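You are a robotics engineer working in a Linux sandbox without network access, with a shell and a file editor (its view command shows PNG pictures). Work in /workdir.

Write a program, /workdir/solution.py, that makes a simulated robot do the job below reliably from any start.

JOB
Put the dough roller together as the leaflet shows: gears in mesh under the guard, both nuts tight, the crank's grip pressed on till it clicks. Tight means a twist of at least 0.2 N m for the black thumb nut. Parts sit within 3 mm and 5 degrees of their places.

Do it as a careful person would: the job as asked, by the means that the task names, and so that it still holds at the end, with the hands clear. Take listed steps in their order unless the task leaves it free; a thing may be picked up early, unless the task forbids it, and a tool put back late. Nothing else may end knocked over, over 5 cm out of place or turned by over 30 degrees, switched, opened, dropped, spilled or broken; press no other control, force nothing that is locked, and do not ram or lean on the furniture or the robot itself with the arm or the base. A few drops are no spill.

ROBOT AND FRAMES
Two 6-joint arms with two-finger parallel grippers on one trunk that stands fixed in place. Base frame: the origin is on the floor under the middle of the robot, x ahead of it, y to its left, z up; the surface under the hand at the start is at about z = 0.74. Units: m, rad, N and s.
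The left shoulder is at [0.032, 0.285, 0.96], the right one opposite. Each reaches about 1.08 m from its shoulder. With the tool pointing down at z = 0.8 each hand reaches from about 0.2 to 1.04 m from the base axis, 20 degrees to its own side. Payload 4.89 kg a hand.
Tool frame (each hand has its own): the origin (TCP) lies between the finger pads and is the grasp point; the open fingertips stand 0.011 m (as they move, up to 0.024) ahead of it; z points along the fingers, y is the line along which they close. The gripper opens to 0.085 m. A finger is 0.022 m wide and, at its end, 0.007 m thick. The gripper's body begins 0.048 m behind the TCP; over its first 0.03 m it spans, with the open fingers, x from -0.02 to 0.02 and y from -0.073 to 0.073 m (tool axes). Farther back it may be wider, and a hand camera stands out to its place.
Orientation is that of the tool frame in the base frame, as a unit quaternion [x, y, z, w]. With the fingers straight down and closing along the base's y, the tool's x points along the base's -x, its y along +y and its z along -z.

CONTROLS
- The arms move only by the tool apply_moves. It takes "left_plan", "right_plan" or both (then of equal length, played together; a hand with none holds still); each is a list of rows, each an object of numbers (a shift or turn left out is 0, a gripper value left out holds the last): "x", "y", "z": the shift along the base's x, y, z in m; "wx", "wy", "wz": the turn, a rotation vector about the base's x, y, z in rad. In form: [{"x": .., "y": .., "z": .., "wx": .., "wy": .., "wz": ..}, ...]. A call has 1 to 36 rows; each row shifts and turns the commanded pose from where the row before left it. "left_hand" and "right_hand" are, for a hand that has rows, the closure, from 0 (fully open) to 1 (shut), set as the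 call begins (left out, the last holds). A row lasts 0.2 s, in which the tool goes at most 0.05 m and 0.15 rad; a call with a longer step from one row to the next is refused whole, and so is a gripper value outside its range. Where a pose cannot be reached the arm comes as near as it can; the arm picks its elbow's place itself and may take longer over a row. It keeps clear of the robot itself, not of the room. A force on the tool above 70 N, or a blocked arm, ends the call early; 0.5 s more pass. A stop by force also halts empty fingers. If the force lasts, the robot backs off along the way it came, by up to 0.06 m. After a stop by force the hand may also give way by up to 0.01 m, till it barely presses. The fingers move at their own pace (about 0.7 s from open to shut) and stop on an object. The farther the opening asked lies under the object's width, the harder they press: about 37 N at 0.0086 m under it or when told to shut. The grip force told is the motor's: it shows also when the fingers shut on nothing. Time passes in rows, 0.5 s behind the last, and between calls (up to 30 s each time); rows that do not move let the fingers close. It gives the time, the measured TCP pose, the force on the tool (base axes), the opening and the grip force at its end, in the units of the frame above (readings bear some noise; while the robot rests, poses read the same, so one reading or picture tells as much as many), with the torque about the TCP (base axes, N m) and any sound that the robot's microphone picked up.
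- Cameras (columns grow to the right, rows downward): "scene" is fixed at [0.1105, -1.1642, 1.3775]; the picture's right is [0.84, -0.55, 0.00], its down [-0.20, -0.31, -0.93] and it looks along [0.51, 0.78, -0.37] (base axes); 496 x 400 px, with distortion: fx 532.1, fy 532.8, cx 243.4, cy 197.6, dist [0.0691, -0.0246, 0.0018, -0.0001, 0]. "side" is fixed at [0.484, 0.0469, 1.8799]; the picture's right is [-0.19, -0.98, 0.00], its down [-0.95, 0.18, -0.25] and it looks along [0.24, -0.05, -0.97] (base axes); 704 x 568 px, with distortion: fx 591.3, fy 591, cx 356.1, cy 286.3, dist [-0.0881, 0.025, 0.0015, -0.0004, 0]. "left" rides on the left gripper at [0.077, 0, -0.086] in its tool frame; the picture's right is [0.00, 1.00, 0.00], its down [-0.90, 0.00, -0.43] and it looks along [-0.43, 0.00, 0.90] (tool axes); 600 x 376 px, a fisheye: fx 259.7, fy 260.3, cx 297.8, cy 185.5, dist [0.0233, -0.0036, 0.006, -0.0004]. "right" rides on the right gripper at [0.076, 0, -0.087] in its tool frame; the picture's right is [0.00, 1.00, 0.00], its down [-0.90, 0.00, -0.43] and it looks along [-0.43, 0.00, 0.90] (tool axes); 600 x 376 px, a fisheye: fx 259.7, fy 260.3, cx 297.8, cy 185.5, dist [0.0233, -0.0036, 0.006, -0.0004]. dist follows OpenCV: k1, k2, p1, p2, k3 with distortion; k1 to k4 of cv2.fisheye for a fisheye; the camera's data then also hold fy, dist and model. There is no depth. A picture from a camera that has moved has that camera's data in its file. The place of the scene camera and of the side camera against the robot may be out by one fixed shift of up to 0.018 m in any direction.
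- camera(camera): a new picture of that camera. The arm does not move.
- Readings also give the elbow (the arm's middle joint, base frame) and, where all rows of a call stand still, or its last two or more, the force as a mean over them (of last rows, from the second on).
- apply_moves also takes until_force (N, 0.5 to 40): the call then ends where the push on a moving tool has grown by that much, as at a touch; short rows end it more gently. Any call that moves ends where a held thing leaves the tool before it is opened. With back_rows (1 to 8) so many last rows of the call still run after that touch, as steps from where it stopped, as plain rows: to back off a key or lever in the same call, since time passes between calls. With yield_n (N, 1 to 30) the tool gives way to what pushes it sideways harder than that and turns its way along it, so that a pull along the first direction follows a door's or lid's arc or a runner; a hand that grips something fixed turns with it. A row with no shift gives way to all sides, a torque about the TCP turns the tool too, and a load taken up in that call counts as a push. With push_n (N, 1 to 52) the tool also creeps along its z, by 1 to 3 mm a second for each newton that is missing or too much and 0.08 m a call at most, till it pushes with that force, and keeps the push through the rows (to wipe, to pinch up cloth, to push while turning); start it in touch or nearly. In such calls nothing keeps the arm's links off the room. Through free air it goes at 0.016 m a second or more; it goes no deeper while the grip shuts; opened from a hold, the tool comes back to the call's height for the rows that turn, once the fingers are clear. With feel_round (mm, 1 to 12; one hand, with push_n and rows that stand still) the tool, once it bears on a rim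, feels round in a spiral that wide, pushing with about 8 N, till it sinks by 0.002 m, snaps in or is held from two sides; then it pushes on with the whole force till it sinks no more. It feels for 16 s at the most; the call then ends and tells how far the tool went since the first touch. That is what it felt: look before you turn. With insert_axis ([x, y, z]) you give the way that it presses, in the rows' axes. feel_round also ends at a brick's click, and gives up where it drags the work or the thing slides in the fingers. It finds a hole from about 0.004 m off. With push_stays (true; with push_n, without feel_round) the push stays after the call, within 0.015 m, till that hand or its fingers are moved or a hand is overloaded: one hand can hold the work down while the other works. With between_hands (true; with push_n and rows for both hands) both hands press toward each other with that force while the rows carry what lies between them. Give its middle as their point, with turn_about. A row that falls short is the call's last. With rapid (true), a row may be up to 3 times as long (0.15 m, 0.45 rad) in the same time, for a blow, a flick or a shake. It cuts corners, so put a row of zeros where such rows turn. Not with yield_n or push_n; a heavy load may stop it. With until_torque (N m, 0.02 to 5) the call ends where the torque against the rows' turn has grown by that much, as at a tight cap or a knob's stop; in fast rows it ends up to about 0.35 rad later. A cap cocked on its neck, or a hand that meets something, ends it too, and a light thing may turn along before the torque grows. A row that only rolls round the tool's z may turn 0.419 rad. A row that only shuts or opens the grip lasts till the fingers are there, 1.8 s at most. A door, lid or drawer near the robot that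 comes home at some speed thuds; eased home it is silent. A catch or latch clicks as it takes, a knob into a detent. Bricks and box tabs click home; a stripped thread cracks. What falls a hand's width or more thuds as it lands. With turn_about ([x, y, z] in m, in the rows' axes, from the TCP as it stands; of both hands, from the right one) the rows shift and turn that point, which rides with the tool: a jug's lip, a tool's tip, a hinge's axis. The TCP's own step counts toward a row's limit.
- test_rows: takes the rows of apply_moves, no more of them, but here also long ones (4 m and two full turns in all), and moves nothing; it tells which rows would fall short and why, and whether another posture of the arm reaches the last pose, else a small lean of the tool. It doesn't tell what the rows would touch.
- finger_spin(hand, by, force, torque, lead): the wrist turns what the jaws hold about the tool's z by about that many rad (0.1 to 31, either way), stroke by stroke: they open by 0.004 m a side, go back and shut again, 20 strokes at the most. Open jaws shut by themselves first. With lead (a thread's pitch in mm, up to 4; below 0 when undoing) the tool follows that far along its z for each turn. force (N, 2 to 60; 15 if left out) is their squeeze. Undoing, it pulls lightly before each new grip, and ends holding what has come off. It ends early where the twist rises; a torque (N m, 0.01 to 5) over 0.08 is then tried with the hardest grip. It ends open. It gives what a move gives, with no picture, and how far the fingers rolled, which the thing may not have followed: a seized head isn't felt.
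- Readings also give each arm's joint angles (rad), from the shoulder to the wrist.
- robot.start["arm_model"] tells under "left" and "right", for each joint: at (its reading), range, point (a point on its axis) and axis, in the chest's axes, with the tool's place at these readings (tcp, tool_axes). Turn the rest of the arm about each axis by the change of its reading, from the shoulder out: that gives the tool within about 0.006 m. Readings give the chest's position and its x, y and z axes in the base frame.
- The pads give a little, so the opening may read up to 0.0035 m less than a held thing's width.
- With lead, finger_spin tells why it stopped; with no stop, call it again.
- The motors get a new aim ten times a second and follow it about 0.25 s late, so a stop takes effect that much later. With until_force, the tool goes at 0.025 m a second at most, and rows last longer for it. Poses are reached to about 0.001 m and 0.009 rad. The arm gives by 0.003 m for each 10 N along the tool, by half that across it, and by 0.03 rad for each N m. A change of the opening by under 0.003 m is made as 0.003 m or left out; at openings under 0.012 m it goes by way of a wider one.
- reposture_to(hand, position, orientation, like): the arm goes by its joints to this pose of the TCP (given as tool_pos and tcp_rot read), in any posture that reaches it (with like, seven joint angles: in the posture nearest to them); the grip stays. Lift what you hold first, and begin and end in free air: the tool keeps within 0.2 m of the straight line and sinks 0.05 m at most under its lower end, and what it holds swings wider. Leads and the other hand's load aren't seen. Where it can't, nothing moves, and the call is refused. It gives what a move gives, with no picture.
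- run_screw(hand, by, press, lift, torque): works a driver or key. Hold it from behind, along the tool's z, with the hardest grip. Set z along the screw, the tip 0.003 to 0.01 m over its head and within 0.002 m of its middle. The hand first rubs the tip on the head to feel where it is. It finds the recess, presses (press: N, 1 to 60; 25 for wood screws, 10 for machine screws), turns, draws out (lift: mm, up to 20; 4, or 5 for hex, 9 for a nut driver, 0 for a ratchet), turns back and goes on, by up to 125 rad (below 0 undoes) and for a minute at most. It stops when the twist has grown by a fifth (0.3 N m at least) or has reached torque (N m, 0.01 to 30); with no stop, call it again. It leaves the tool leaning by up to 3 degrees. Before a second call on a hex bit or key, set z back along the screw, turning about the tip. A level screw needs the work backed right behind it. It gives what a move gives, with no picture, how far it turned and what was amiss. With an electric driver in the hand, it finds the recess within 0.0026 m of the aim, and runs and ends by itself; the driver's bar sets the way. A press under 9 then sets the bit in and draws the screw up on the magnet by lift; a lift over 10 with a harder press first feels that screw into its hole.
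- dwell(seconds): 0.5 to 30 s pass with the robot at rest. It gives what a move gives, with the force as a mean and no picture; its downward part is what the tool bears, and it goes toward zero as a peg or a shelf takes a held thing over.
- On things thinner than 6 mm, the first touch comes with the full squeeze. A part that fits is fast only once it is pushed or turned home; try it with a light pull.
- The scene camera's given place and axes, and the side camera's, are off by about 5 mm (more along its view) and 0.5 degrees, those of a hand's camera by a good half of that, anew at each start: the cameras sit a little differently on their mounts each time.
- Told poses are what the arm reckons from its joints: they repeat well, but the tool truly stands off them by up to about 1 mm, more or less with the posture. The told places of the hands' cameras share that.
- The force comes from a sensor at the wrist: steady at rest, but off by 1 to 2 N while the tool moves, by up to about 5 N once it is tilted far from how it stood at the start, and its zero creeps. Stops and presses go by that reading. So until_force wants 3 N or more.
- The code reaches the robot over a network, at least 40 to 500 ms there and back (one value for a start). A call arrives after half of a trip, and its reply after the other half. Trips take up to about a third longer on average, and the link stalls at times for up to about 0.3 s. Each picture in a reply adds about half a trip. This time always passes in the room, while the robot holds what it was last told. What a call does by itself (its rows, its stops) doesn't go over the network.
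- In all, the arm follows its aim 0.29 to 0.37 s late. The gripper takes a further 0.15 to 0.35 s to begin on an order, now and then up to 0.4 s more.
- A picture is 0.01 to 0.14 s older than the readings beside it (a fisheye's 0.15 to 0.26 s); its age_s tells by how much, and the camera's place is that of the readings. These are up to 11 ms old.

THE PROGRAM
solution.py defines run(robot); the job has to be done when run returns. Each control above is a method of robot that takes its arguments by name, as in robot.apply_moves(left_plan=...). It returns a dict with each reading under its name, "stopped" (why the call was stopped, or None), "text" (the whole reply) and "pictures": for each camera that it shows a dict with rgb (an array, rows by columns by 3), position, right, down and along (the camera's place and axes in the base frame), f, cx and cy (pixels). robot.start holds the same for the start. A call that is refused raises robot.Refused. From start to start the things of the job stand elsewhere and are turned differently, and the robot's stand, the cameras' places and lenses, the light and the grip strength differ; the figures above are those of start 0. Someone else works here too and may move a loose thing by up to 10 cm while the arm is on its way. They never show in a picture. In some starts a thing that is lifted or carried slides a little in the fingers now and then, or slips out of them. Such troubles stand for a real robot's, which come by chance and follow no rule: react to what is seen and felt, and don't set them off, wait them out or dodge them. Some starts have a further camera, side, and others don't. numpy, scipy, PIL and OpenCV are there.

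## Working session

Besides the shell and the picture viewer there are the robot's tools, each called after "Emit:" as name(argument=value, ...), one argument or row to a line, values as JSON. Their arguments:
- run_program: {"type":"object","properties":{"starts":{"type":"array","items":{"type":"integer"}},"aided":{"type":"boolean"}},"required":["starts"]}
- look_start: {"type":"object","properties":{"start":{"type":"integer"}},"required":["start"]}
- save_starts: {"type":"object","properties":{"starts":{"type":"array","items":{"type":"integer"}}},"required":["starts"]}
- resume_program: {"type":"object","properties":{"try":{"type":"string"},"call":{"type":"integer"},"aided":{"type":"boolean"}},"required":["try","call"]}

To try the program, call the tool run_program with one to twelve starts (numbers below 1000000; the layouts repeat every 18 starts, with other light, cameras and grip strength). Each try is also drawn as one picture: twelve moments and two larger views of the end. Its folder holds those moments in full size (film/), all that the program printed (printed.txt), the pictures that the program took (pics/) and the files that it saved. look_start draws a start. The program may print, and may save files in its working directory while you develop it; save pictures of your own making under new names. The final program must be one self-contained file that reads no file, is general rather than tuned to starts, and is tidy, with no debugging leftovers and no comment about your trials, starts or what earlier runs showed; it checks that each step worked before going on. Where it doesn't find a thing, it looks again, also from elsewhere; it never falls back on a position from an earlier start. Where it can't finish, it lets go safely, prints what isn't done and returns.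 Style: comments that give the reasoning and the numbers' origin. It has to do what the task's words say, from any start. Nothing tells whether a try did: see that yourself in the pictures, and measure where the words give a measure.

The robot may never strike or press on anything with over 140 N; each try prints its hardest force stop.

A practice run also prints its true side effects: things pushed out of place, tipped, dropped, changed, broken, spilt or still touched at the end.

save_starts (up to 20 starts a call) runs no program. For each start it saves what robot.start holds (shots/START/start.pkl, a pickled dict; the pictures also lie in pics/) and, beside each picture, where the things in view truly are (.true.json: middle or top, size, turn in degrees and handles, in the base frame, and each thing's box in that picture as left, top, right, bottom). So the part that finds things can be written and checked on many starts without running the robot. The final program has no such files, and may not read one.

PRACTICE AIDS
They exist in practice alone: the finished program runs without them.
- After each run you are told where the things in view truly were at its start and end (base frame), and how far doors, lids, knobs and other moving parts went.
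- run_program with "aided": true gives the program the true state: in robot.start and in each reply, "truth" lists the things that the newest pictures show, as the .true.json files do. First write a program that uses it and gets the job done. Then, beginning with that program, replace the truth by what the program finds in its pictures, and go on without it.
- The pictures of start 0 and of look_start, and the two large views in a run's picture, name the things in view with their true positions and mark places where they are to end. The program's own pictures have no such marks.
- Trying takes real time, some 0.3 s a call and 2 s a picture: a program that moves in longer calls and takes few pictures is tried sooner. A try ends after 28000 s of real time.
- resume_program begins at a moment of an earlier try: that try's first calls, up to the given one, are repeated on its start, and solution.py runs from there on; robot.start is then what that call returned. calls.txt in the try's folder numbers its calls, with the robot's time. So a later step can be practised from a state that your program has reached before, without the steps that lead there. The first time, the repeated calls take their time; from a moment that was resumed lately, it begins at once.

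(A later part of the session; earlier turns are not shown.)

View /workdir/dev/m2.png

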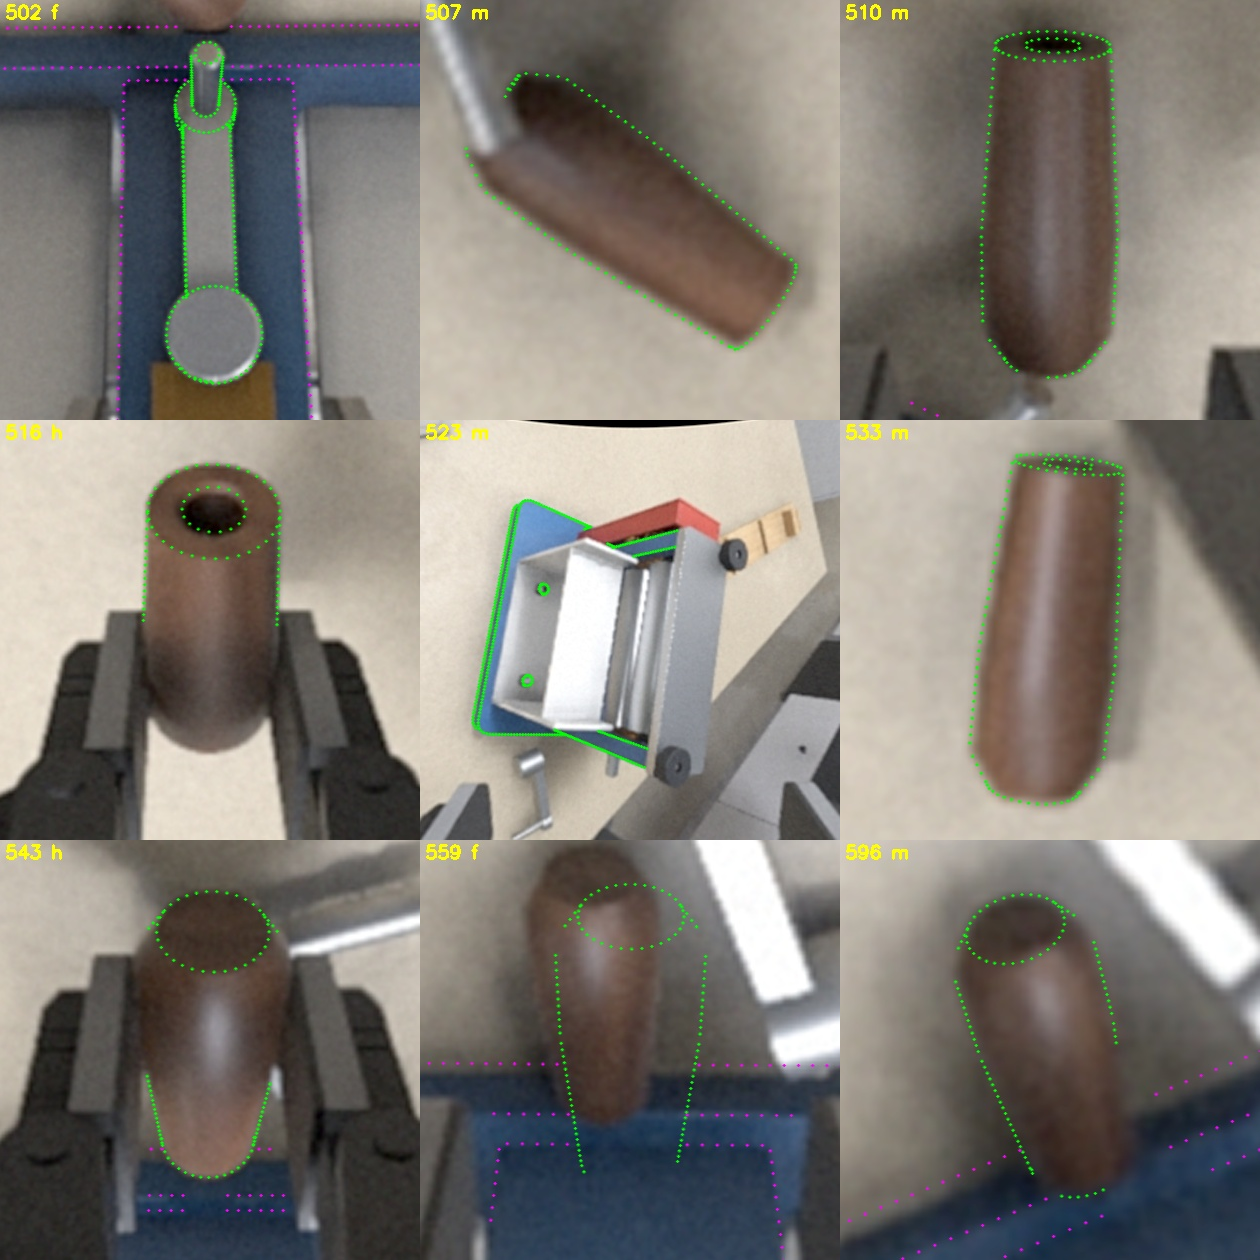

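View /workdir/dev/m.png

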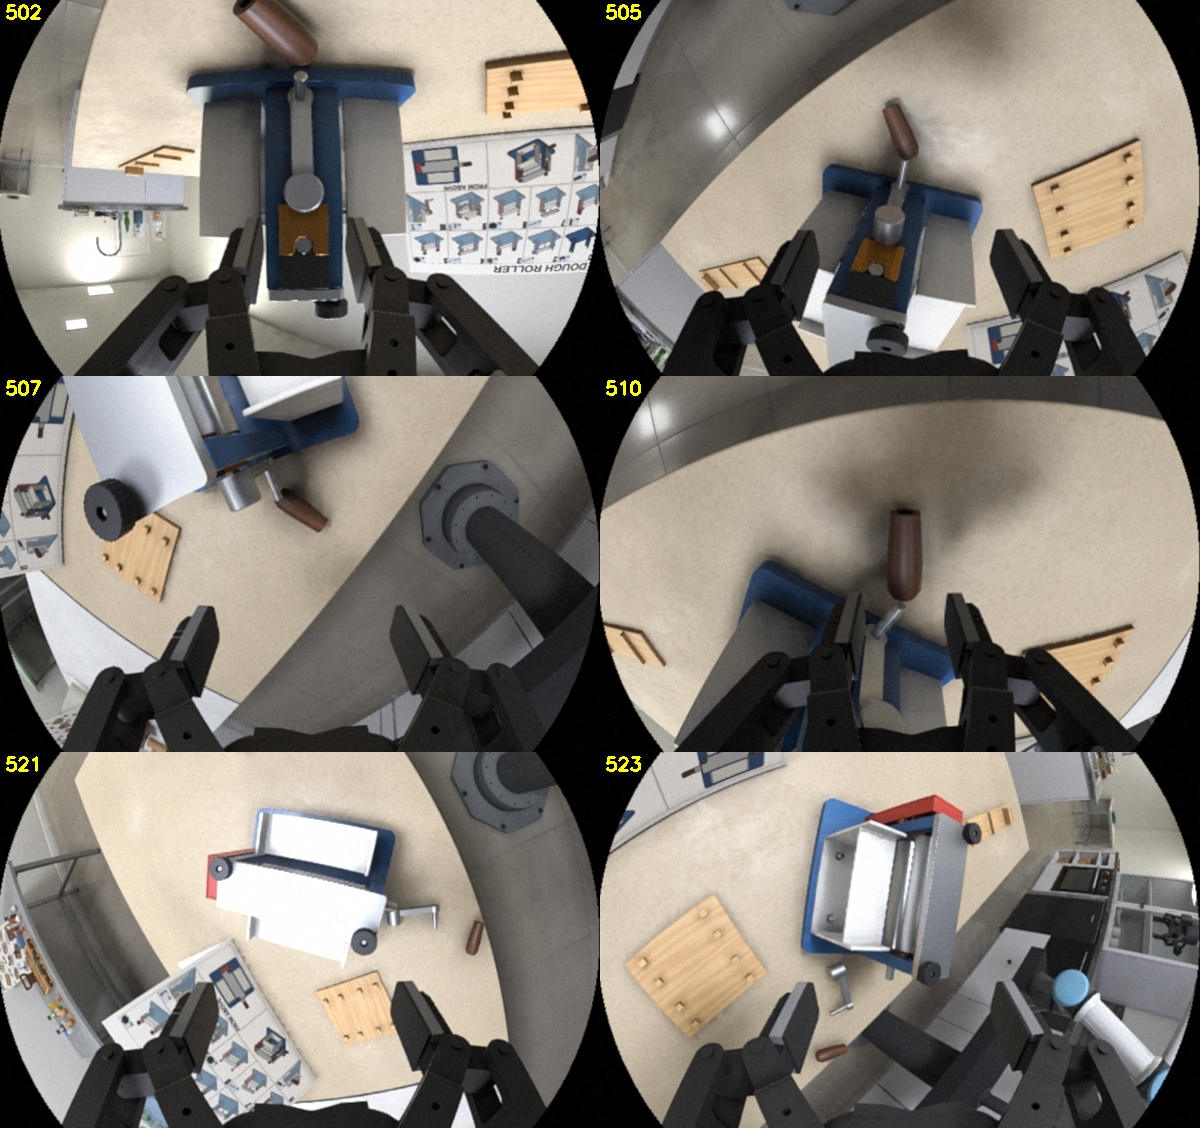

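```bash
cd /workdir; wc -l src/*; cat src/q_job.py
```

```text
   108 src/a_base.py
   152 src/b_shape.py
    32 src/c_grip.py
   207 src/d_view.py
   133 src/e_parts.py
   132 src/f_kinds.py
   172 src/g_kin.py
    94 src/h_arms.py
   240 src/i_find.py
   125 src/j_world.py
   198 src/k_mover.py
   124 src/l_plan.py
   301 src/m_eyes.py
   171 src/n_hands.py
   130 src/o_places.py
   184 src/p_site.py
   354 src/q_job.py
  2857 total


# ---------------------------------------------------------------------------------------------
# The job
# ---------------------------------------------------------------------------------------------

class Job:
    ATTEMPTS = 10
    # The push (N) at which a loose fit counts as blocked or as seated. Parts slide in the fingers at 19 N.
    SEATING_FORCE = 8.0
    # Half as much again as the job asks for, as the wrist's reading errs by some hundredths (N m).
    NUT_TORQUE = 0.3
    # Push fits take up to 45 N, but the machine slides over the table at about 26 N unless it is held down.
    PRESSING_FORCE, HOLDING_FORCE = 50.0, 30.0
    # How far a part may be from its seat: what the job allows, less the error of the measurement.
    SEAT_DISTANCE, SEAT_ANGLE = 2.5 * MM, 4.0

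    def __init__(self, robot):
        self.arms, self.world = Arms(robot), World()
        self.kinds, self.mover = self.world.kinds, Mover(self.arms, self.world)
        self.eyes = Eyes(self.arms, self.world, self.mover)
        self.handler = Handler(self.arms, self.world, self.mover, self.eyes)
        self.places = leaflet_places(self.kinds)
        self.crank_place, self.grip_place = self.places[-2:]
        self.tight_nuts = []

    def fast(self, place):
        """Whether a part needs no more screwing or pressing. The grip is the only one that snaps."""
        if place is self.grip_place:
            return any("snap" in sound or "click" in sound for sound in self.arms.sounds)
        return place.kind is not self.kinds.nut or place in self.tight_nuts

    def undone(self):
        return [place.name + " (not fast)" * place.filled for place in self.places
                if not (place.filled and self.fast(place))]

    def work(self):
        self.prepare()
        self.persist(Siting(self.handler, self.places).arrange)
        for place in self.places:
            self.persist(self.do, place)
        self.persist(self.review)

    def finish(self):
        """Sets down what is still held, and takes the hands clear."""
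        with contextlib.suppress(Setback):
            self.handler.empty_hands()
        for hand in HANDS:
            with contextlib.suppress(Setback):
                if self.handler.holds(hand):
                    self.handler.let_go(hand)
                self.mover.park(hand)

    def persist(self, step, *arguments):
        """Repeats a step after a setback, with empty hands and the frame measured anew."""
        for attempt in range(self.ATTEMPTS):
            try:
                if attempt:
                    self.handler.empty_hands()
                    self.eyes.inspect(self.world.frame)
                return step(*arguments)
            except Setback:
                if attempt == self.ATTEMPTS - 1:
                    raise

    def prepare(self):
        for hand in HANDS:
            rise = max(0, Eyes.SURVEY_HEIGHT - self.arms.aim[hand][2, 3])
            self.arms.slide(hand, moved(self.arms.aim[hand], rise * EZ), 0.04)
        self.eyes.take_stock(self.eyes.get_bearings())

    def do(self, place):
        """One step of the leaflet, from wherever an earlier attempt has left it."""
        hand = None if place.filled else self.fill(place)
        # The hand that has let go of a tall part sees it too steeply to tell how high it stands.
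        self.check(place, [self.mover.look(hand)] if hand and place.kind.shape.high[2] < 0.1 else [])
        if not self.fast(place):
            self.check(place, [self.mover.look(self.press_grip() if place is self.grip_place else self.tighten(place))])
        if not self.fast(place):
            raise Setback(f"the {place.kind.name} is not fast")

    def review(self):
        """A last look at the parts that the top plate does not lock in."""
        views = self.eyes.views_of(self.world.frame, 3, 0.33, (40, 60))
        for place in self.places[[place.kind for place in self.places].index(self.kinds.guard):]:
            if place.filled:
                self.check(place, views, assurance=0.5)
            else:
                self.do(place)

    def start_of(self, thing, place):
        """The stop at which a part is taken. One that is stuck on its way in comes out the same way."""
        frame, items = self.world.frame.pose, self.world.items(thing)
        if thing is place.thing and place.engaged(frame):
            return Stop(thing.kind, thing.pose, items, (place.way - place.offset(frame)) @ frame[:3, :3].T)
        return Stop(thing.kind, thing.pose, items)

    def fill(self, place):
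        """Brings a part to its place, setting it down and taking it anew if need be. Returns the last hand."""
        world = self.world
        self.arms.sounds.clear()
        if place is self.crank_place and not place.engaged(world.frame.pose):
            # The drive roller turns by some degrees as it settles into its seats.
            place.seat = crank_seat(self.eyes.hexagon_roll())
        if place.thing is None:
            goal = place.stop(world.frame.pose, world.items())
            place.thing = min((thing for thing in world.loose if thing.kind is place.kind),
                              key=lambda thing: plan_carries(self.start_of(thing, place), [goal])[0])
        thing = place.thing
        for _ in range(5):
            self.eyes.inspect(thing)
            start, goal = self.start_of(thing, place), place.stop(world.frame.pose, world.items(thing))
            carry = self.handler.plan(thing, start, goal)
            if carry is None:
                self.make_room(thing, goal)
                continue
            _, stop, h, j = carry
            self.handler.take(thing, start, h, j)
            if stop is goal:
                self.fit_in(place, HANDS[h], *goal.choice(h, j))
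                return HANDS[h]
            self.handler.set_down(HANDS[h], stop)
        raise Setback(f"the {thing.kind.name} does not come to lie as it should")

    def make_room(self, thing, goal):
        """Sets aside the loose part that lies nearest to this one or to its goal."""
        spots = np.array([thing.middle, goal.pose[:3, 3]])[:, :2]
        gaps = {other: np.linalg.norm(spots - other.middle[:2], axis=1).min() - other.kind.shape.radius
                for other in self.world.loose if other is not thing}
        if min(gaps.values(), default=1) > 0.15:
            raise Setback(f"no hand can bring the {thing.kind.name} to its place")
        room = Shape([box(-120, 120, -120, 120, 0, 100)], step=500)
        self.handler.set_aside(min(gaps, key=gaps.get), [(room, shift(x, y, FLOOR)) for x, y in spots])

    def fit_in(self, place, hand, target, play):
        """Lines the held part up by sight, puts it home and lets go."""
        # The variant of the seat, under the part's symmetry, that the plan chose.
        variant = inverse(self.world.frame.pose @ place.seat) @ target

        def tool_for(off, twist=offset()):
            seat = moved(twisted(place.seat, twist), off)
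            return self.world.frame.pose @ seat @ variant @ inverse(self.mover.loads[hand][1])

        self.mover.go(hand, tool_for(place.way[0]))
        try:
            self.line_up(place, hand, functools.partial(tool_for, place.way[0]), tool_for(0))
            self.handler.guarded(hand, tool_for(place.way[1]))
            self.enter(place, hand, tool_for)
        except Setback:
            if self.handler.holds(hand):
                self.mover.troubles.append(tool_for(0))
                self.back_out(place, hand)
            raise
        try:
            self.mover.park(OTHER[hand])
            if place.kind is self.kinds.nut:
                self.screw(place, hand)
            if place is self.crank_place:
                self.hang_crank(hand)
        finally:
            self.handler.release(hand, play)
            place.thing.seat = inverse(self.world.frame.pose) @ place.thing.pose

    def back_out(self, place, hand):
        """Draws a held part straight off its place, far enough that no end of it stays caught if it has swung."""
        thing, in_hand = self.mover.loads[hand]
        frame, tool = self.world.frame.pose, self.arms.aim[hand]
        thing.pose = tool @ in_hand
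        rest = max(place.way[0] @ place.out, place.way[-1] @ place.out + 0.025) - place.offset(frame) @ place.out
        self.arms.slide(hand, moved(tool, max(rest, 0) * frame[:3, :3] @ place.out), 0.005)

    def line_up(self, place, hand, wanted, home, twice=False):
        """Measures frame and part in one picture, and moves the tool to the pose that wanted() then gives.
        The other hand may look too; it keeps clear of this one's way home."""
        for count in range(3):
            view = self.mover.look(hand)
            self.eyes.locate_frame(view)
            self.eyes.locate_held(hand, view, home, twice and count == 0)
            in_hand = self.mover.loads[hand][1]
            if gap_between(in_hand @ place.kind.grasps[self.handler.grasps[hand]], np.eye(4))[1] > 15:
                raise Setback(f"the {place.kind.name} has swung round in the fingers")
            if place is self.grip_place:
                self.follow_crank(view)
            corners = apply(in_hand, place.kind.shape.corners)
            miss = np.abs(apply(wanted(), corners) - apply(view.tool, corners)).max()
            stopped = miss > 0.25 * MM and self.arms.settle(hand, wanted(), corners[:, 2].max())
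            if stopped:
                raise Setback(stopped)
            if miss < 2 * MM:
                return

    def enter(self, place, hand, tool_for):
        """Feels the part in from the last point of its way. Where it is blocked, it looks from the
        side too, and then tries beside. Level fits lie across the own camera's view, so they always do."""
        for count, twist in enumerate(itertools.chain([offset()] * 2, itertools.islice(place.tries, 8))):
            self.line_up(place, hand, functools.partial(tool_for, place.way[-1], twist), tool_for(0),
                         twice=count > 0 or place.out[2] < 0.5)
            self.arms.slide(hand, tool_for(-3 * MM * place.out, twist), 1 * MM, until_force=self.SEATING_FORCE)
            if not self.handler.holds(hand):
                raise Setback(f"the {place.kind.name} has slipped")
            # The arm gives under the push, and the stop leaves the tool where it barely presses.
            short = (self.arms.tool(hand) - tool_for(0, twist))[:3, 3] @ self.world.frame.pose[:3, :3] @ place.out
            L('  enter', twist[:4] * 1e3, round(short * 1e3, 1))  #DBG
            if short < place.rest + self.SEAT_DISTANCE:
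                return
            # Somewhat farther back than before, as the part may have swung in the fingers.
            self.arms.slide(hand, tool_for(place.way[-1] + 0.01 * place.out, twist), 0.004)
        raise Setback(f"the {place.kind.name} does not go in")

    def screw(self, place, hand):
        """Runs a nut down its stud until it is tight. One call of the control makes up to five turns."""
        for _ in range(6):
            stopped = self.arms.call("finger_spin", [hand], hand=hand, by=31, lead=1.0, torque=self.NUT_TORQUE)
            L('  screw', (inverse(self.world.frame.pose @ place.seat) @ self.arms.tool(hand) @ self.mover.loads[hand][1])[:3, 3] * 1e3)  #DBG
            if "rose to the torque" in str(stopped):
                self.tight_nuts.append(place)
            if stopped:
                break
        self.mover.loads[hand] = place.thing, inverse(self.arms.tool(hand)) @ self.world.frame.pose @ place.seat

    def tighten(self, place):
        """Goes on with a nut that is on its stud but not yet tight. Returns the hand."""
        nut = place.thing
        stop = Stop(nut.kind, nut.pose, self.world.items(nut), (), functools.partial(place.liking, self.world.frame.pose))
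        cost, h, j = stop.cheapest()
        if not np.isfinite(cost):
            raise Setback("no hand can turn the nut")
        self.handler.take(nut, stop, h, j)
        try:
            self.screw(place, HANDS[h])
        finally:
            self.handler.release(HANDS[h], stop.choice(h, j)[1])
        return HANDS[h]

    def follow_crank(self, view):
        """Notes how the crank hangs, which sets the grip's place too. Returns its roll."""
        crank, grip = self.crank_place, self.grip_place
        roll = self.eyes.crank_roll(crank.thing, view)
        crank.seat, grip.seat = crank_seat(roll), crank_seat(roll) @ GRIP_ON_CRANK
        self.world.move(crank.thing, self.world.frame.pose @ crank.seat)
        return roll

    def hang_crank(self, hand):
        """Turns the crank, and the rollers with it, until it hangs straight down as in the leaflet."""
        view = self.mover.look(hand)
        self.eyes.locate_frame(view)
        roll = self.follow_crank(view)
        crank, tool, axis = self.crank_place.thing, self.arms.aim[hand], self.world.frame.pose @ DRIVE_SEAT
        self.mover.loads[hand] = crank, inverse(view.tool) @ crank.pose
        if abs(roll) > 1.5:
            # The shaft rolls up its seat by some degrees before it slides, and would roll back by as much.
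            beyond = -roll - 7 * np.sign(roll)
            turns = np.r_[np.linspace(0, beyond, 15), np.linspace(beyond, -roll, 4)]
            self.arms.follow({hand: [axis @ turn(EX, by) @ inverse(axis) @ tool for by in turns]})

    def check(self, place, views, assurance=0.0):
        """Makes sure that a part sits at its place. The views' evidence adds to the assurance
        that there already is: one clear view is enough, else more are taken from other sides."""
        thing, frame, expected = place.thing, self.world.frame, place.thing.seat
        allowed = self.SEAT_DISTANCE + (0 if self.fast(place) else place.rest)
        views, sightings = list(views), [(0.0, expected)]
        for count in range(len(views) + 4):
            if count == len(views):
                views.append(self.eyes.view_of_fitted(thing, views))
            self.eyes.locate_frame(views[count])
            if place in (self.crank_place, self.grip_place):
                self.follow_crank(views[count])
            seat = thing.kind.nearest_turn(place.seat, expected)
            seats = [moved(seat, up * place.out) for up in np.arange(0, place.way[-1] @ place.out, 3 * MM)]
            quality = self.eyes.locate_fitted(thing, views[count], seats) / thing.kind.clarity
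            distance, angle = thing.kind.misfit(thing.seat, place.seat)
            # A wrong pose still reaches a quality of about 0.3.
            if distance < allowed and angle < self.SEAT_ANGLE:
                assurance += max(0, quality - 0.3)
            else:
                assurance -= max(0, quality - 0.5)
                sightings.append((quality, thing.seat))
            if assurance > 0.6:
                return
            self.world.move(thing, frame.pose @ expected)
        quality, seat = max(sightings, key=lambda sighting: sighting[0])
        thing.pose, thing.seat, thing.fallen = frame.pose @ seat, None, quality < Eyes.SURE
        raise Setback(f"the {thing.kind.name} does not sit at its place")

    def pressing_poses(self):
        """The hand that pushes on the grip, its tool pose, and the other hand's on the machine, or None."""
        frame, items, plans = self.world.frame.pose, self.world.items(), []
        for hand in HANDS:
            push = pressing_stop(frame, self.grip_place.thing.pose, items).shun(self.mover.wariness).only(hand)
            cost, _, j = push.cheapest()
            if np.isfinite(cost):
                tool = push.pose @ PUSH.grasps[j]
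                hold = Stop(HOLD_DOWN, frame, items).shun(self.mover.wariness).only(OTHER[hand], joints_for(hand, tool))
                effort, _, k = hold.cheapest()
                plans.append((cost + min(effort, 10), hand, tool, frame @ HOLD_DOWN.grasps[k] if effort < 10 else None))
        if not plans:
            raise Setback("no hand can push on the grip")
        return min(plans, key=lambda plan: plan[0])[1:]

    @contextlib.contextmanager
    def holding_down(self, hand, tool):
        """For as long as this lasts, the hand's shut fingertips press the machine to the table."""
        self.arms.open_to(hand, 0)
        self.mover.go(hand, tool @ shift(z=-Stop.RUN_IN), alone=False)
        try:
            self.handler.guarded(hand, tool)
            self.arms.follow({hand: [tool]}, rest=12, push_n=self.HOLDING_FORCE, push_stays=True)
            yield
        finally:
            self.handler.withdraw(hand, 0)
            self.arms.aim[hand] = self.arms.tool(hand)
            self.mover.park(hand)

    def press_grip(self):
        """Pushes on the grip's end with the shut fingertips, as their friction is too weak for
        the fit, in small steps until it has clicked. Returns the hand."""
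        arms, inward = self.arms, self.world.frame.pose[:3, 0]
        hand, tool, hold = self.pressing_poses()
        before = moved(tool, -PUSH_RUN * inward)
        self.mover.park(OTHER[hand])
        arms.open_to(hand, 0)
        self.mover.go(hand, before @ shift(z=-Stop.RUN_IN))
        try:
            self.handler.guarded(hand, before)
            with contextlib.nullcontext() if hold is None else self.holding_down(OTHER[hand], hold):
                idle = arms.force(hand)
                arms.slide(hand, moved(tool, 0.016 * inward), 1.5 * MM, until_force=6)
                # Each step adds some 2.5 N. Two more follow the click, to take the grip fully home.
                # The tool gives way by 5 mm at most; if it goes farther, the machine slides.
                touch, extra = arms.tool(hand), 2
                for _ in range(30):
                    L('  push', round((idle - arms.force(hand)) @ inward, 1), (arms.tool(hand) - tool)[:3, 3] @ self.world.frame.pose[:3, :3] * 1e3, arms.force(OTHER[hand]), self.fast(self.grip_place))  #DBG
                    extra -= self.fast(self.grip_place)
                    if (extra < 0 or (idle - arms.force(hand)) @ inward > self.PRESSING_FORCE
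                            or (arms.tool(hand) - touch)[:3, 3] @ inward > 0.012):
                        break
                    arms.slide(hand, moved(arms.aim[hand], 1.2 * MM * inward))
                arms.slide(hand, before, 0.004)
        finally:
            arms.slide(hand, before, 0.004)
            self.handler.withdraw(hand, 0.05)
        return hand


def run(robot):
    job = Job(robot)
    try:
        job.work()
    except Setback as setback:
        print(f"Stopped: {setback}. Not done: {', '.join(job.undone()) or 'the last look at the whole'}.")
    else:
        print("The dough roller is put together.")
    finally:
        job.finish()
```

```bash
cd /workdir; cat src/l_plan.py src/n_hands.py
```

```text
# ---------------------------------------------------------------------------------------------
# Choosing hands and grasps
# ---------------------------------------------------------------------------------------------

class Stop:
    """A pose at which a part is taken or let go, and what each grasp of each hand costs there.

    Costs start as lower bounds from reach and lean. The slow test for room is made on demand."""

    # The open hand comes and goes along its fingers, over this length.
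    RUN_IN = 0.045
    # The gap on either side between the open fingers and the part: the widest that fits is used.
    PLAYS = 0.009, 0.004

    def __init__(self, kind, T, items, way=(0.045 * EZ,), liking=None):
        """way holds the shifts from T that the part comes through, the farthest first. liking gives
        further costs of tool poses. The other arm is parked meanwhile."""
        self.kind, self.pose, self.items, self.way = kind, T, items, np.reshape(way, (-1, 3))
        tools = (T @ kind.turns)[:, None] @ kind.grasps
        # The wrist would meet the table at more than 65 degrees from the vertical.
        upright = -tools[..., 2, 2]
        costs = np.where(upright > 0.42, kind.grasp_costs + 3 * (1 - upright), np.inf)
        for width in np.unique(kind.widths):
            spheres = hand_spheres(width)
            lowest = (tools[..., 2, :3] @ spheres[:, :3].T - spheres[:, 3]).min(-1) + tools[..., 2, 3]
            costs[(kind.widths == width) & (lowest < FLOOR + MM)] = np.inf
        costs = costs + (liking(tools) if liking else 0)
        self.costs = np.array([costs + strain(joints_for(hand, tools)) for hand in HANDS], np.float32)
        self.best, self.plays = self.costs.min(1), {}

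    def shun(self, wariness):
        """Adds the costs that wariness gives for the tool poses; returns the stop."""
        self.costs += wariness((self.pose @ self.kind.turns)[:, None] @ self.kind.grasps)
        self.best = self.costs.min(1)
        return self

    def obstacles(self):
        return {hand: Obstacles(self.items, stout_spheres(OTHER[hand], PARKED)) for hand in HANDS}

    def only(self, hand, other_at=PARKED):
        """Leaves the stop to one hand, while the other arm is in that posture; returns the stop."""
        self.obstacles[hand] = Obstacles(self.items, stout_spheres(OTHER[hand], other_at))
        self.costs[HANDS.index(OTHER[hand])] = np.inf
        self.best = self.costs.min(1)
        return self

    def choice(self, h, j):
        """The cheapest variant of grasp j for hand h: the part's pose under its symmetry, and the play."""
        m = self.costs[h, :, j].argmin()
        return self.pose @ self.kind.turns[m], self.plays[h, m, j]

    def settled(self, h, j):
        """Whether the cost of this grasp is exact; if it is not, one more variant is tested."""
        m = self.costs[h, :, j].argmin()
        if (h, m, j) in self.plays:
            return True
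        tool = self.pose @ self.kind.turns[m] @ self.kind.grasps[j]
        cost, self.plays[h, m, j] = self._crowding(HANDS[h], tool, self.kind.widths[j])
        self.costs[h, m, j] += cost
        self.best[h, j] = self.costs[h, :, j].min()
        return False

    def _crowding(self, hand, tool, width):
        obstacles = self.obstacles[hand]
        corners = np.r_[self.way, np.zeros((1, 3))]
        shifts = np.concatenate([np.linspace(a, b, 3, endpoint=False) for a, b in zip(corners, corners[1:])]
                                + [corners[-1:]])
        carried = np.array([moved(tool, by) for by in shifts])
        backed = np.array([tool @ shift(z=-back) for back in np.linspace(0, self.RUN_IN, 4)])
        gap = obstacles.clearance(placed(carried, hand_spheres(width)))
        if gap > MM and obstacles.arm_clearance(hand, joints_for(hand, np.r_[carried[::3], backed[-1:]])) > 0.012:
            for play in self.PLAYS:
                open_gap = obstacles.clearance(placed(backed, hand_spheres(width + 2 * play)))
                if open_gap > (3 * MM if play > self.PLAYS[-1] else MM):
                    return 2 * (1 - ramp(min(gap, open_gap), 0, 7 * MM)) ** 2 + 0.3 * (play < self.PLAYS[0]), play
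        return np.inf, 0.0

    def cheapest(self):
        """The cost, hand and grasp of the best way to hold the part here."""
        while True:
            h, j = np.unravel_index(self.best.argmin(), self.best.shape)
            if not np.isfinite(self.best[h, j]) or self.settled(h, j):
                return self.best[h, j], h, j


# Setting a part down and taking it anew is worth this much awkwardness.
REGRASP_COST = 6.0


def plan_carries(start, goals, waysides=(), most=3):
    """The cheapest chain of carries from start to one of the goals, by way of the wayside stops.
    Returns its cost and a list of (from, to, hand, grasp), which is empty if there is no chain."""
    stops = [*goals, *waysides]
    table = np.array([stop.best for stop in stops]).reshape(len(stops), -1)
    while True:
        # rests[k] holds, for each stop, the cost from there on with at most k more carries.
        rests = [np.where(np.arange(len(stops)) < len(goals), 0, np.inf)]
        for _ in range(most - 1 if waysides else 0):
            onward = (table + (table + rests[-1][:, None]).min(0)).min(1) + REGRASP_COST
            rests.append(np.minimum(rests[0], onward))
        chain, here, total = [], start, None
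        for rest in rests[::-1]:
            costs = here.best.ravel() + table + rest[:, None]
            k, grasp = np.unravel_index(costs.argmin(), costs.shape)
            total = costs[k, grasp] if total is None else total
            if not np.isfinite(total):
                return total, []
            chain.append((here, stops[k], *np.unravel_index(grasp, here.best.shape)))
            here = stops[k]
            if k < len(goals):
                break
        if all(stop.settled(h, j) for *ends, h, j in chain for stop in ends):
            return total, chain
        for _, stop, _, _ in chain:
            table[stops.index(stop)] = stop.best.ravel()


def best_chain(start, goal, waysides):
    """The same for one goal. waysides(kind) gives the wayside stops; it is only asked if they might help."""
    cost, chain = plan_carries(start, [goal])
    return (cost, chain) if cost < 1.5 * REGRASP_COST else plan_carries(start, [goal], waysides(start.kind))


# ---------------------------------------------------------------------------------------------
# Taking parts and setting them down
# ---------------------------------------------------------------------------------------------

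class Handler:
    """Takes parts, sets them down on free spots, and turns them over there where that is needed."""

    # The lightest touch that the wrist's sensor tells from its own error in motion.
    TOUCH = 5.0

    def __init__(self, arms, world, mover, eyes):
        self.arms, self.world, self.mover, self.eyes = arms, world, mover, eyes
        # For each hand, the number of the grasp that it last took.
        self.grasps = {}
        # For each hand, the stop at which it last took something.
        self.origins = {}

    def guarded(self, hand, goal, step=0.005, force=TOUCH + 2):
        """A straight move that expects to meet nothing."""
        stopped = self.arms.slide(hand, goal, step, until_force=force)
        if stopped:
            raise Setback(stopped)

    def free_stops(self, thing, keep_out=()):
        """Stops for a thing on the few best free spots of the table, lying and turned every way."""
        world, kind, rests = self.world, thing.kind, thing.kind.rests
        items = world.items(thing)
        x, y = np.meshgrid(*(np.arange(low, high, 0.02) for low, high in zip(*world.AREA)))
        spots = np.c_[x.ravel(), y.ravel(), np.full(x.size, FLOOR)]
        spots = spots[world.inland(spots) > 0.6 * kind.shape.radius]
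        room = np.min([shape.distance(apply(inverse(T), spots + height * EZ))
                       for shape, T in [*items, *keep_out] for height in (0.004, 0.025)], 0)
        room -= np.linalg.norm(np.ptp(apply(rests[0], kind.shape.corners), axis=0)[:2]) / 2
        # Good spots leave room for a leaning hand, and lie where both arms reach with ease.
        tools = moved(np.tile(DOWN, (len(spots), 1, 1)), spots + 0.05 * EZ)
        reach = sum(np.minimum(strain(joints_for(hand, tools)), 1.5) for hand in HANDS)
        costs = np.where(room > 0.012, reach - 40 * np.minimum(room, 0.09)
                         + 3 * np.linalg.norm(spots[:, :2] - (0.55, 0), axis=1), np.inf)
        stops = []
        for _ in range(4):
            spot = spots[costs.argmin()]
            if np.isfinite(costs.min()):
                for rest in rests:
                    poses = []
                    for T in (shift(*spot) @ S @ rest for S in spun(EZ, 12)):
                        poses += [] if any(kind.alike(T, other) for other in poses) else [T]
                    stops += [Stop(kind, T, items).shun(self.mover.wariness) for T in poses]
            costs[np.linalg.norm(spots - spot, axis=1) < 0.12] = np.inf
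        return stops

    def plan(self, thing, start, goal):
        """The first carry of the best chain from start to the goal, or None."""
        _, chain = best_chain(start.shun(self.mover.wariness), goal.shun(self.mover.wariness),
                              lambda _: self.free_stops(thing))
        return chain[0] if chain else None

    def grab(self, hand, thing, grasp, width, play, alone=True):
        """Closes the hand on a thing, after a last look at it from just before."""
        arms, back = self.arms, shift(z=-Stop.RUN_IN)
        if alone:
            self.mover.park(OTHER[hand])
        arms.open_to(hand, min(width + 2 * play, FULL_OPENING))
        self.mover.go(hand, thing.pose @ grasp @ back, alone)
        view, planned = self.mover.look(hand), thing.pose
        if thing is self.world.frame or thing.seat is not None:
            self.eyes.locate_frame(view)
        elif not self.eyes.measure(thing, [view], 3) or gap_between(thing.pose, planned)[1] > 25:
            self.mover.troubles.append(planned @ grasp)
            raise Setback(f"the {thing.kind.name} is not where it was")
        tool = thing.pose @ grasp
        try:
            self.guarded(hand, tool @ back)
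            self.guarded(hand, tool)
            arms.open_to(hand, 0)
            if not self._spans(hand, width) or arms.opening(hand) > width + 2 * MM:
                raise Setback(f"the hand has not got the {thing.kind.name}")
        except Setback:
            self.mover.troubles.append(tool)
            self.withdraw(hand, width + 2 * play)
            raise

    def withdraw(self, hand, opening):
        """Opens the hand and draws it back along its fingers."""
        self.mover.loads[hand] = None
        self.arms.open_to(hand, min(opening, FULL_OPENING))
        self.arms.slide(hand, self.arms.aim[hand] @ shift(z=-Stop.RUN_IN), 0.012)

    def take(self, thing, start, h, j):
        hand, kind = HANDS[h], thing.kind
        thing.pose, play = start.choice(h, j)
        self.grab(hand, thing, kind.grasps[j], kind.widths[j], play)
        # The fingers centre and square the part; along their pads it stays as far off as the arm was.
        x, _, z = (inverse(thing.pose @ kind.grasps[j]) @ self.arms.tool(hand))[:3, 3]
        self.mover.loads[hand] = thing, shift(-x, 0, -z) @ inverse(kind.grasps[j])
        self.grasps[hand], self.origins[hand] = j, start
        thing.fallen, tool = False, self.arms.aim[hand]
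        for by in start.way[::-1]:
            # The heaviest part weighs 5 N, and that counts as a push.
            self.guarded(hand, moved(tool, by), force=20)

    def release(self, hand, play):
        thing, in_hand = self.mover.loads[hand]
        thing.pose = self.arms.tool(hand) @ in_hand
        self.withdraw(hand, thing.kind.widths[self.grasps[hand]] + 2 * play)

    def set_down(self, hand, stop):
        thing, in_hand = self.mover.loads[hand]
        T, play = stop.choice(HANDS.index(hand), self.grasps[hand])
        self.mover.go(hand, moved(T, stop.way[0]) @ inverse(in_hand))
        with contextlib.suppress(Setback):
            self.eyes.locate_held(hand, self.mover.look(hand))
        tool = T @ inverse(self.mover.loads[hand][1])
        self.guarded(hand, moved(tool, stop.way[0]))
        self.arms.slide(hand, moved(tool, -0.004 * EZ), 0.0025, until_force=self.TOUCH)
        if not self.holds(hand):
            raise Setback(f"the {thing.kind.name} has slipped")
        self.release(hand, play)
        thing.pose = T

    def set_aside(self, thing, keep_out):
        """Puts a part that is in the way on a free spot."""
        self.eyes.inspect(thing)
        start = Stop(thing.kind, thing.pose, self.world.items(thing)).shun(self.mover.wariness)
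        _, chain = plan_carries(start, self.free_stops(thing, keep_out) or [start])
        if not chain or chain[0][1] is start:
            raise Setback(f"the {thing.kind.name} cannot be put out of the way")
        _, stop, h, j = chain[0]
        self.take(thing, start, h, j)
        self.set_down(HANDS[h], stop)
        self.eyes.inspect(thing)

    def _spans(self, hand, width):
        """Whether the fingers are on something that wide. The pads give by up to 3.5 mm."""
        return self.arms.opening(hand) > max(width - 4.5 * MM, width / 2)

    def holds(self, hand):
        load = self.mover.loads[hand]
        slipped = "left the tool" in str(self.arms.reading["stopped"])
        return bool(load) and not slipped and self._spans(hand, load[0].kind.widths[self.grasps[hand]])

    def _resting_stops(self, hand):
        """The stops at which the held part can be let go: where it was taken, then the best free ones."""
        thing, h, j = self.mover.loads[hand][0], HANDS.index(hand), self.grasps[hand]
        for stop in [self.origins[hand], *sorted(self.free_stops(thing), key=lambda s: s.best[h, j])]:
            while np.isfinite(stop.best[h, j]) and not stop.settled(h, j):
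                pass
            if np.isfinite(stop.best[h, j]):
                yield stop

    def empty_hands(self):
        """After a setback: sets down what is still held, and notes what has fallen."""
        for hand in HANDS:
            for stop in itertools.islice(self._resting_stops(hand), 4) if self.holds(hand) else ():
                with contextlib.suppress(Setback):
                    self.set_down(hand, stop)
                if not self.holds(hand):
                    break
            if self.holds(hand):
                raise Setback(f"the {self.mover.loads[hand][0].kind.name} cannot be set down")
            if self.mover.loads[hand]:
                thing, in_hand = self.mover.loads[hand]
                thing.pose, thing.fallen, self.mover.loads[hand] = self.arms.tool(hand) @ in_hand, True, None
                thing.pose = self.world.dropped(thing)

    def let_go(self, hand):
        """The last resort: lowers the held part right where it is until something bears it."""
        height = self.arms.aim[hand][2, 3] - FLOOR
        self.arms.slide(hand, moved(self.arms.aim[hand], -height * EZ), 0.004, until_force=self.TOUCH)
        self.release(hand, Stop.PLAYS[0])
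```

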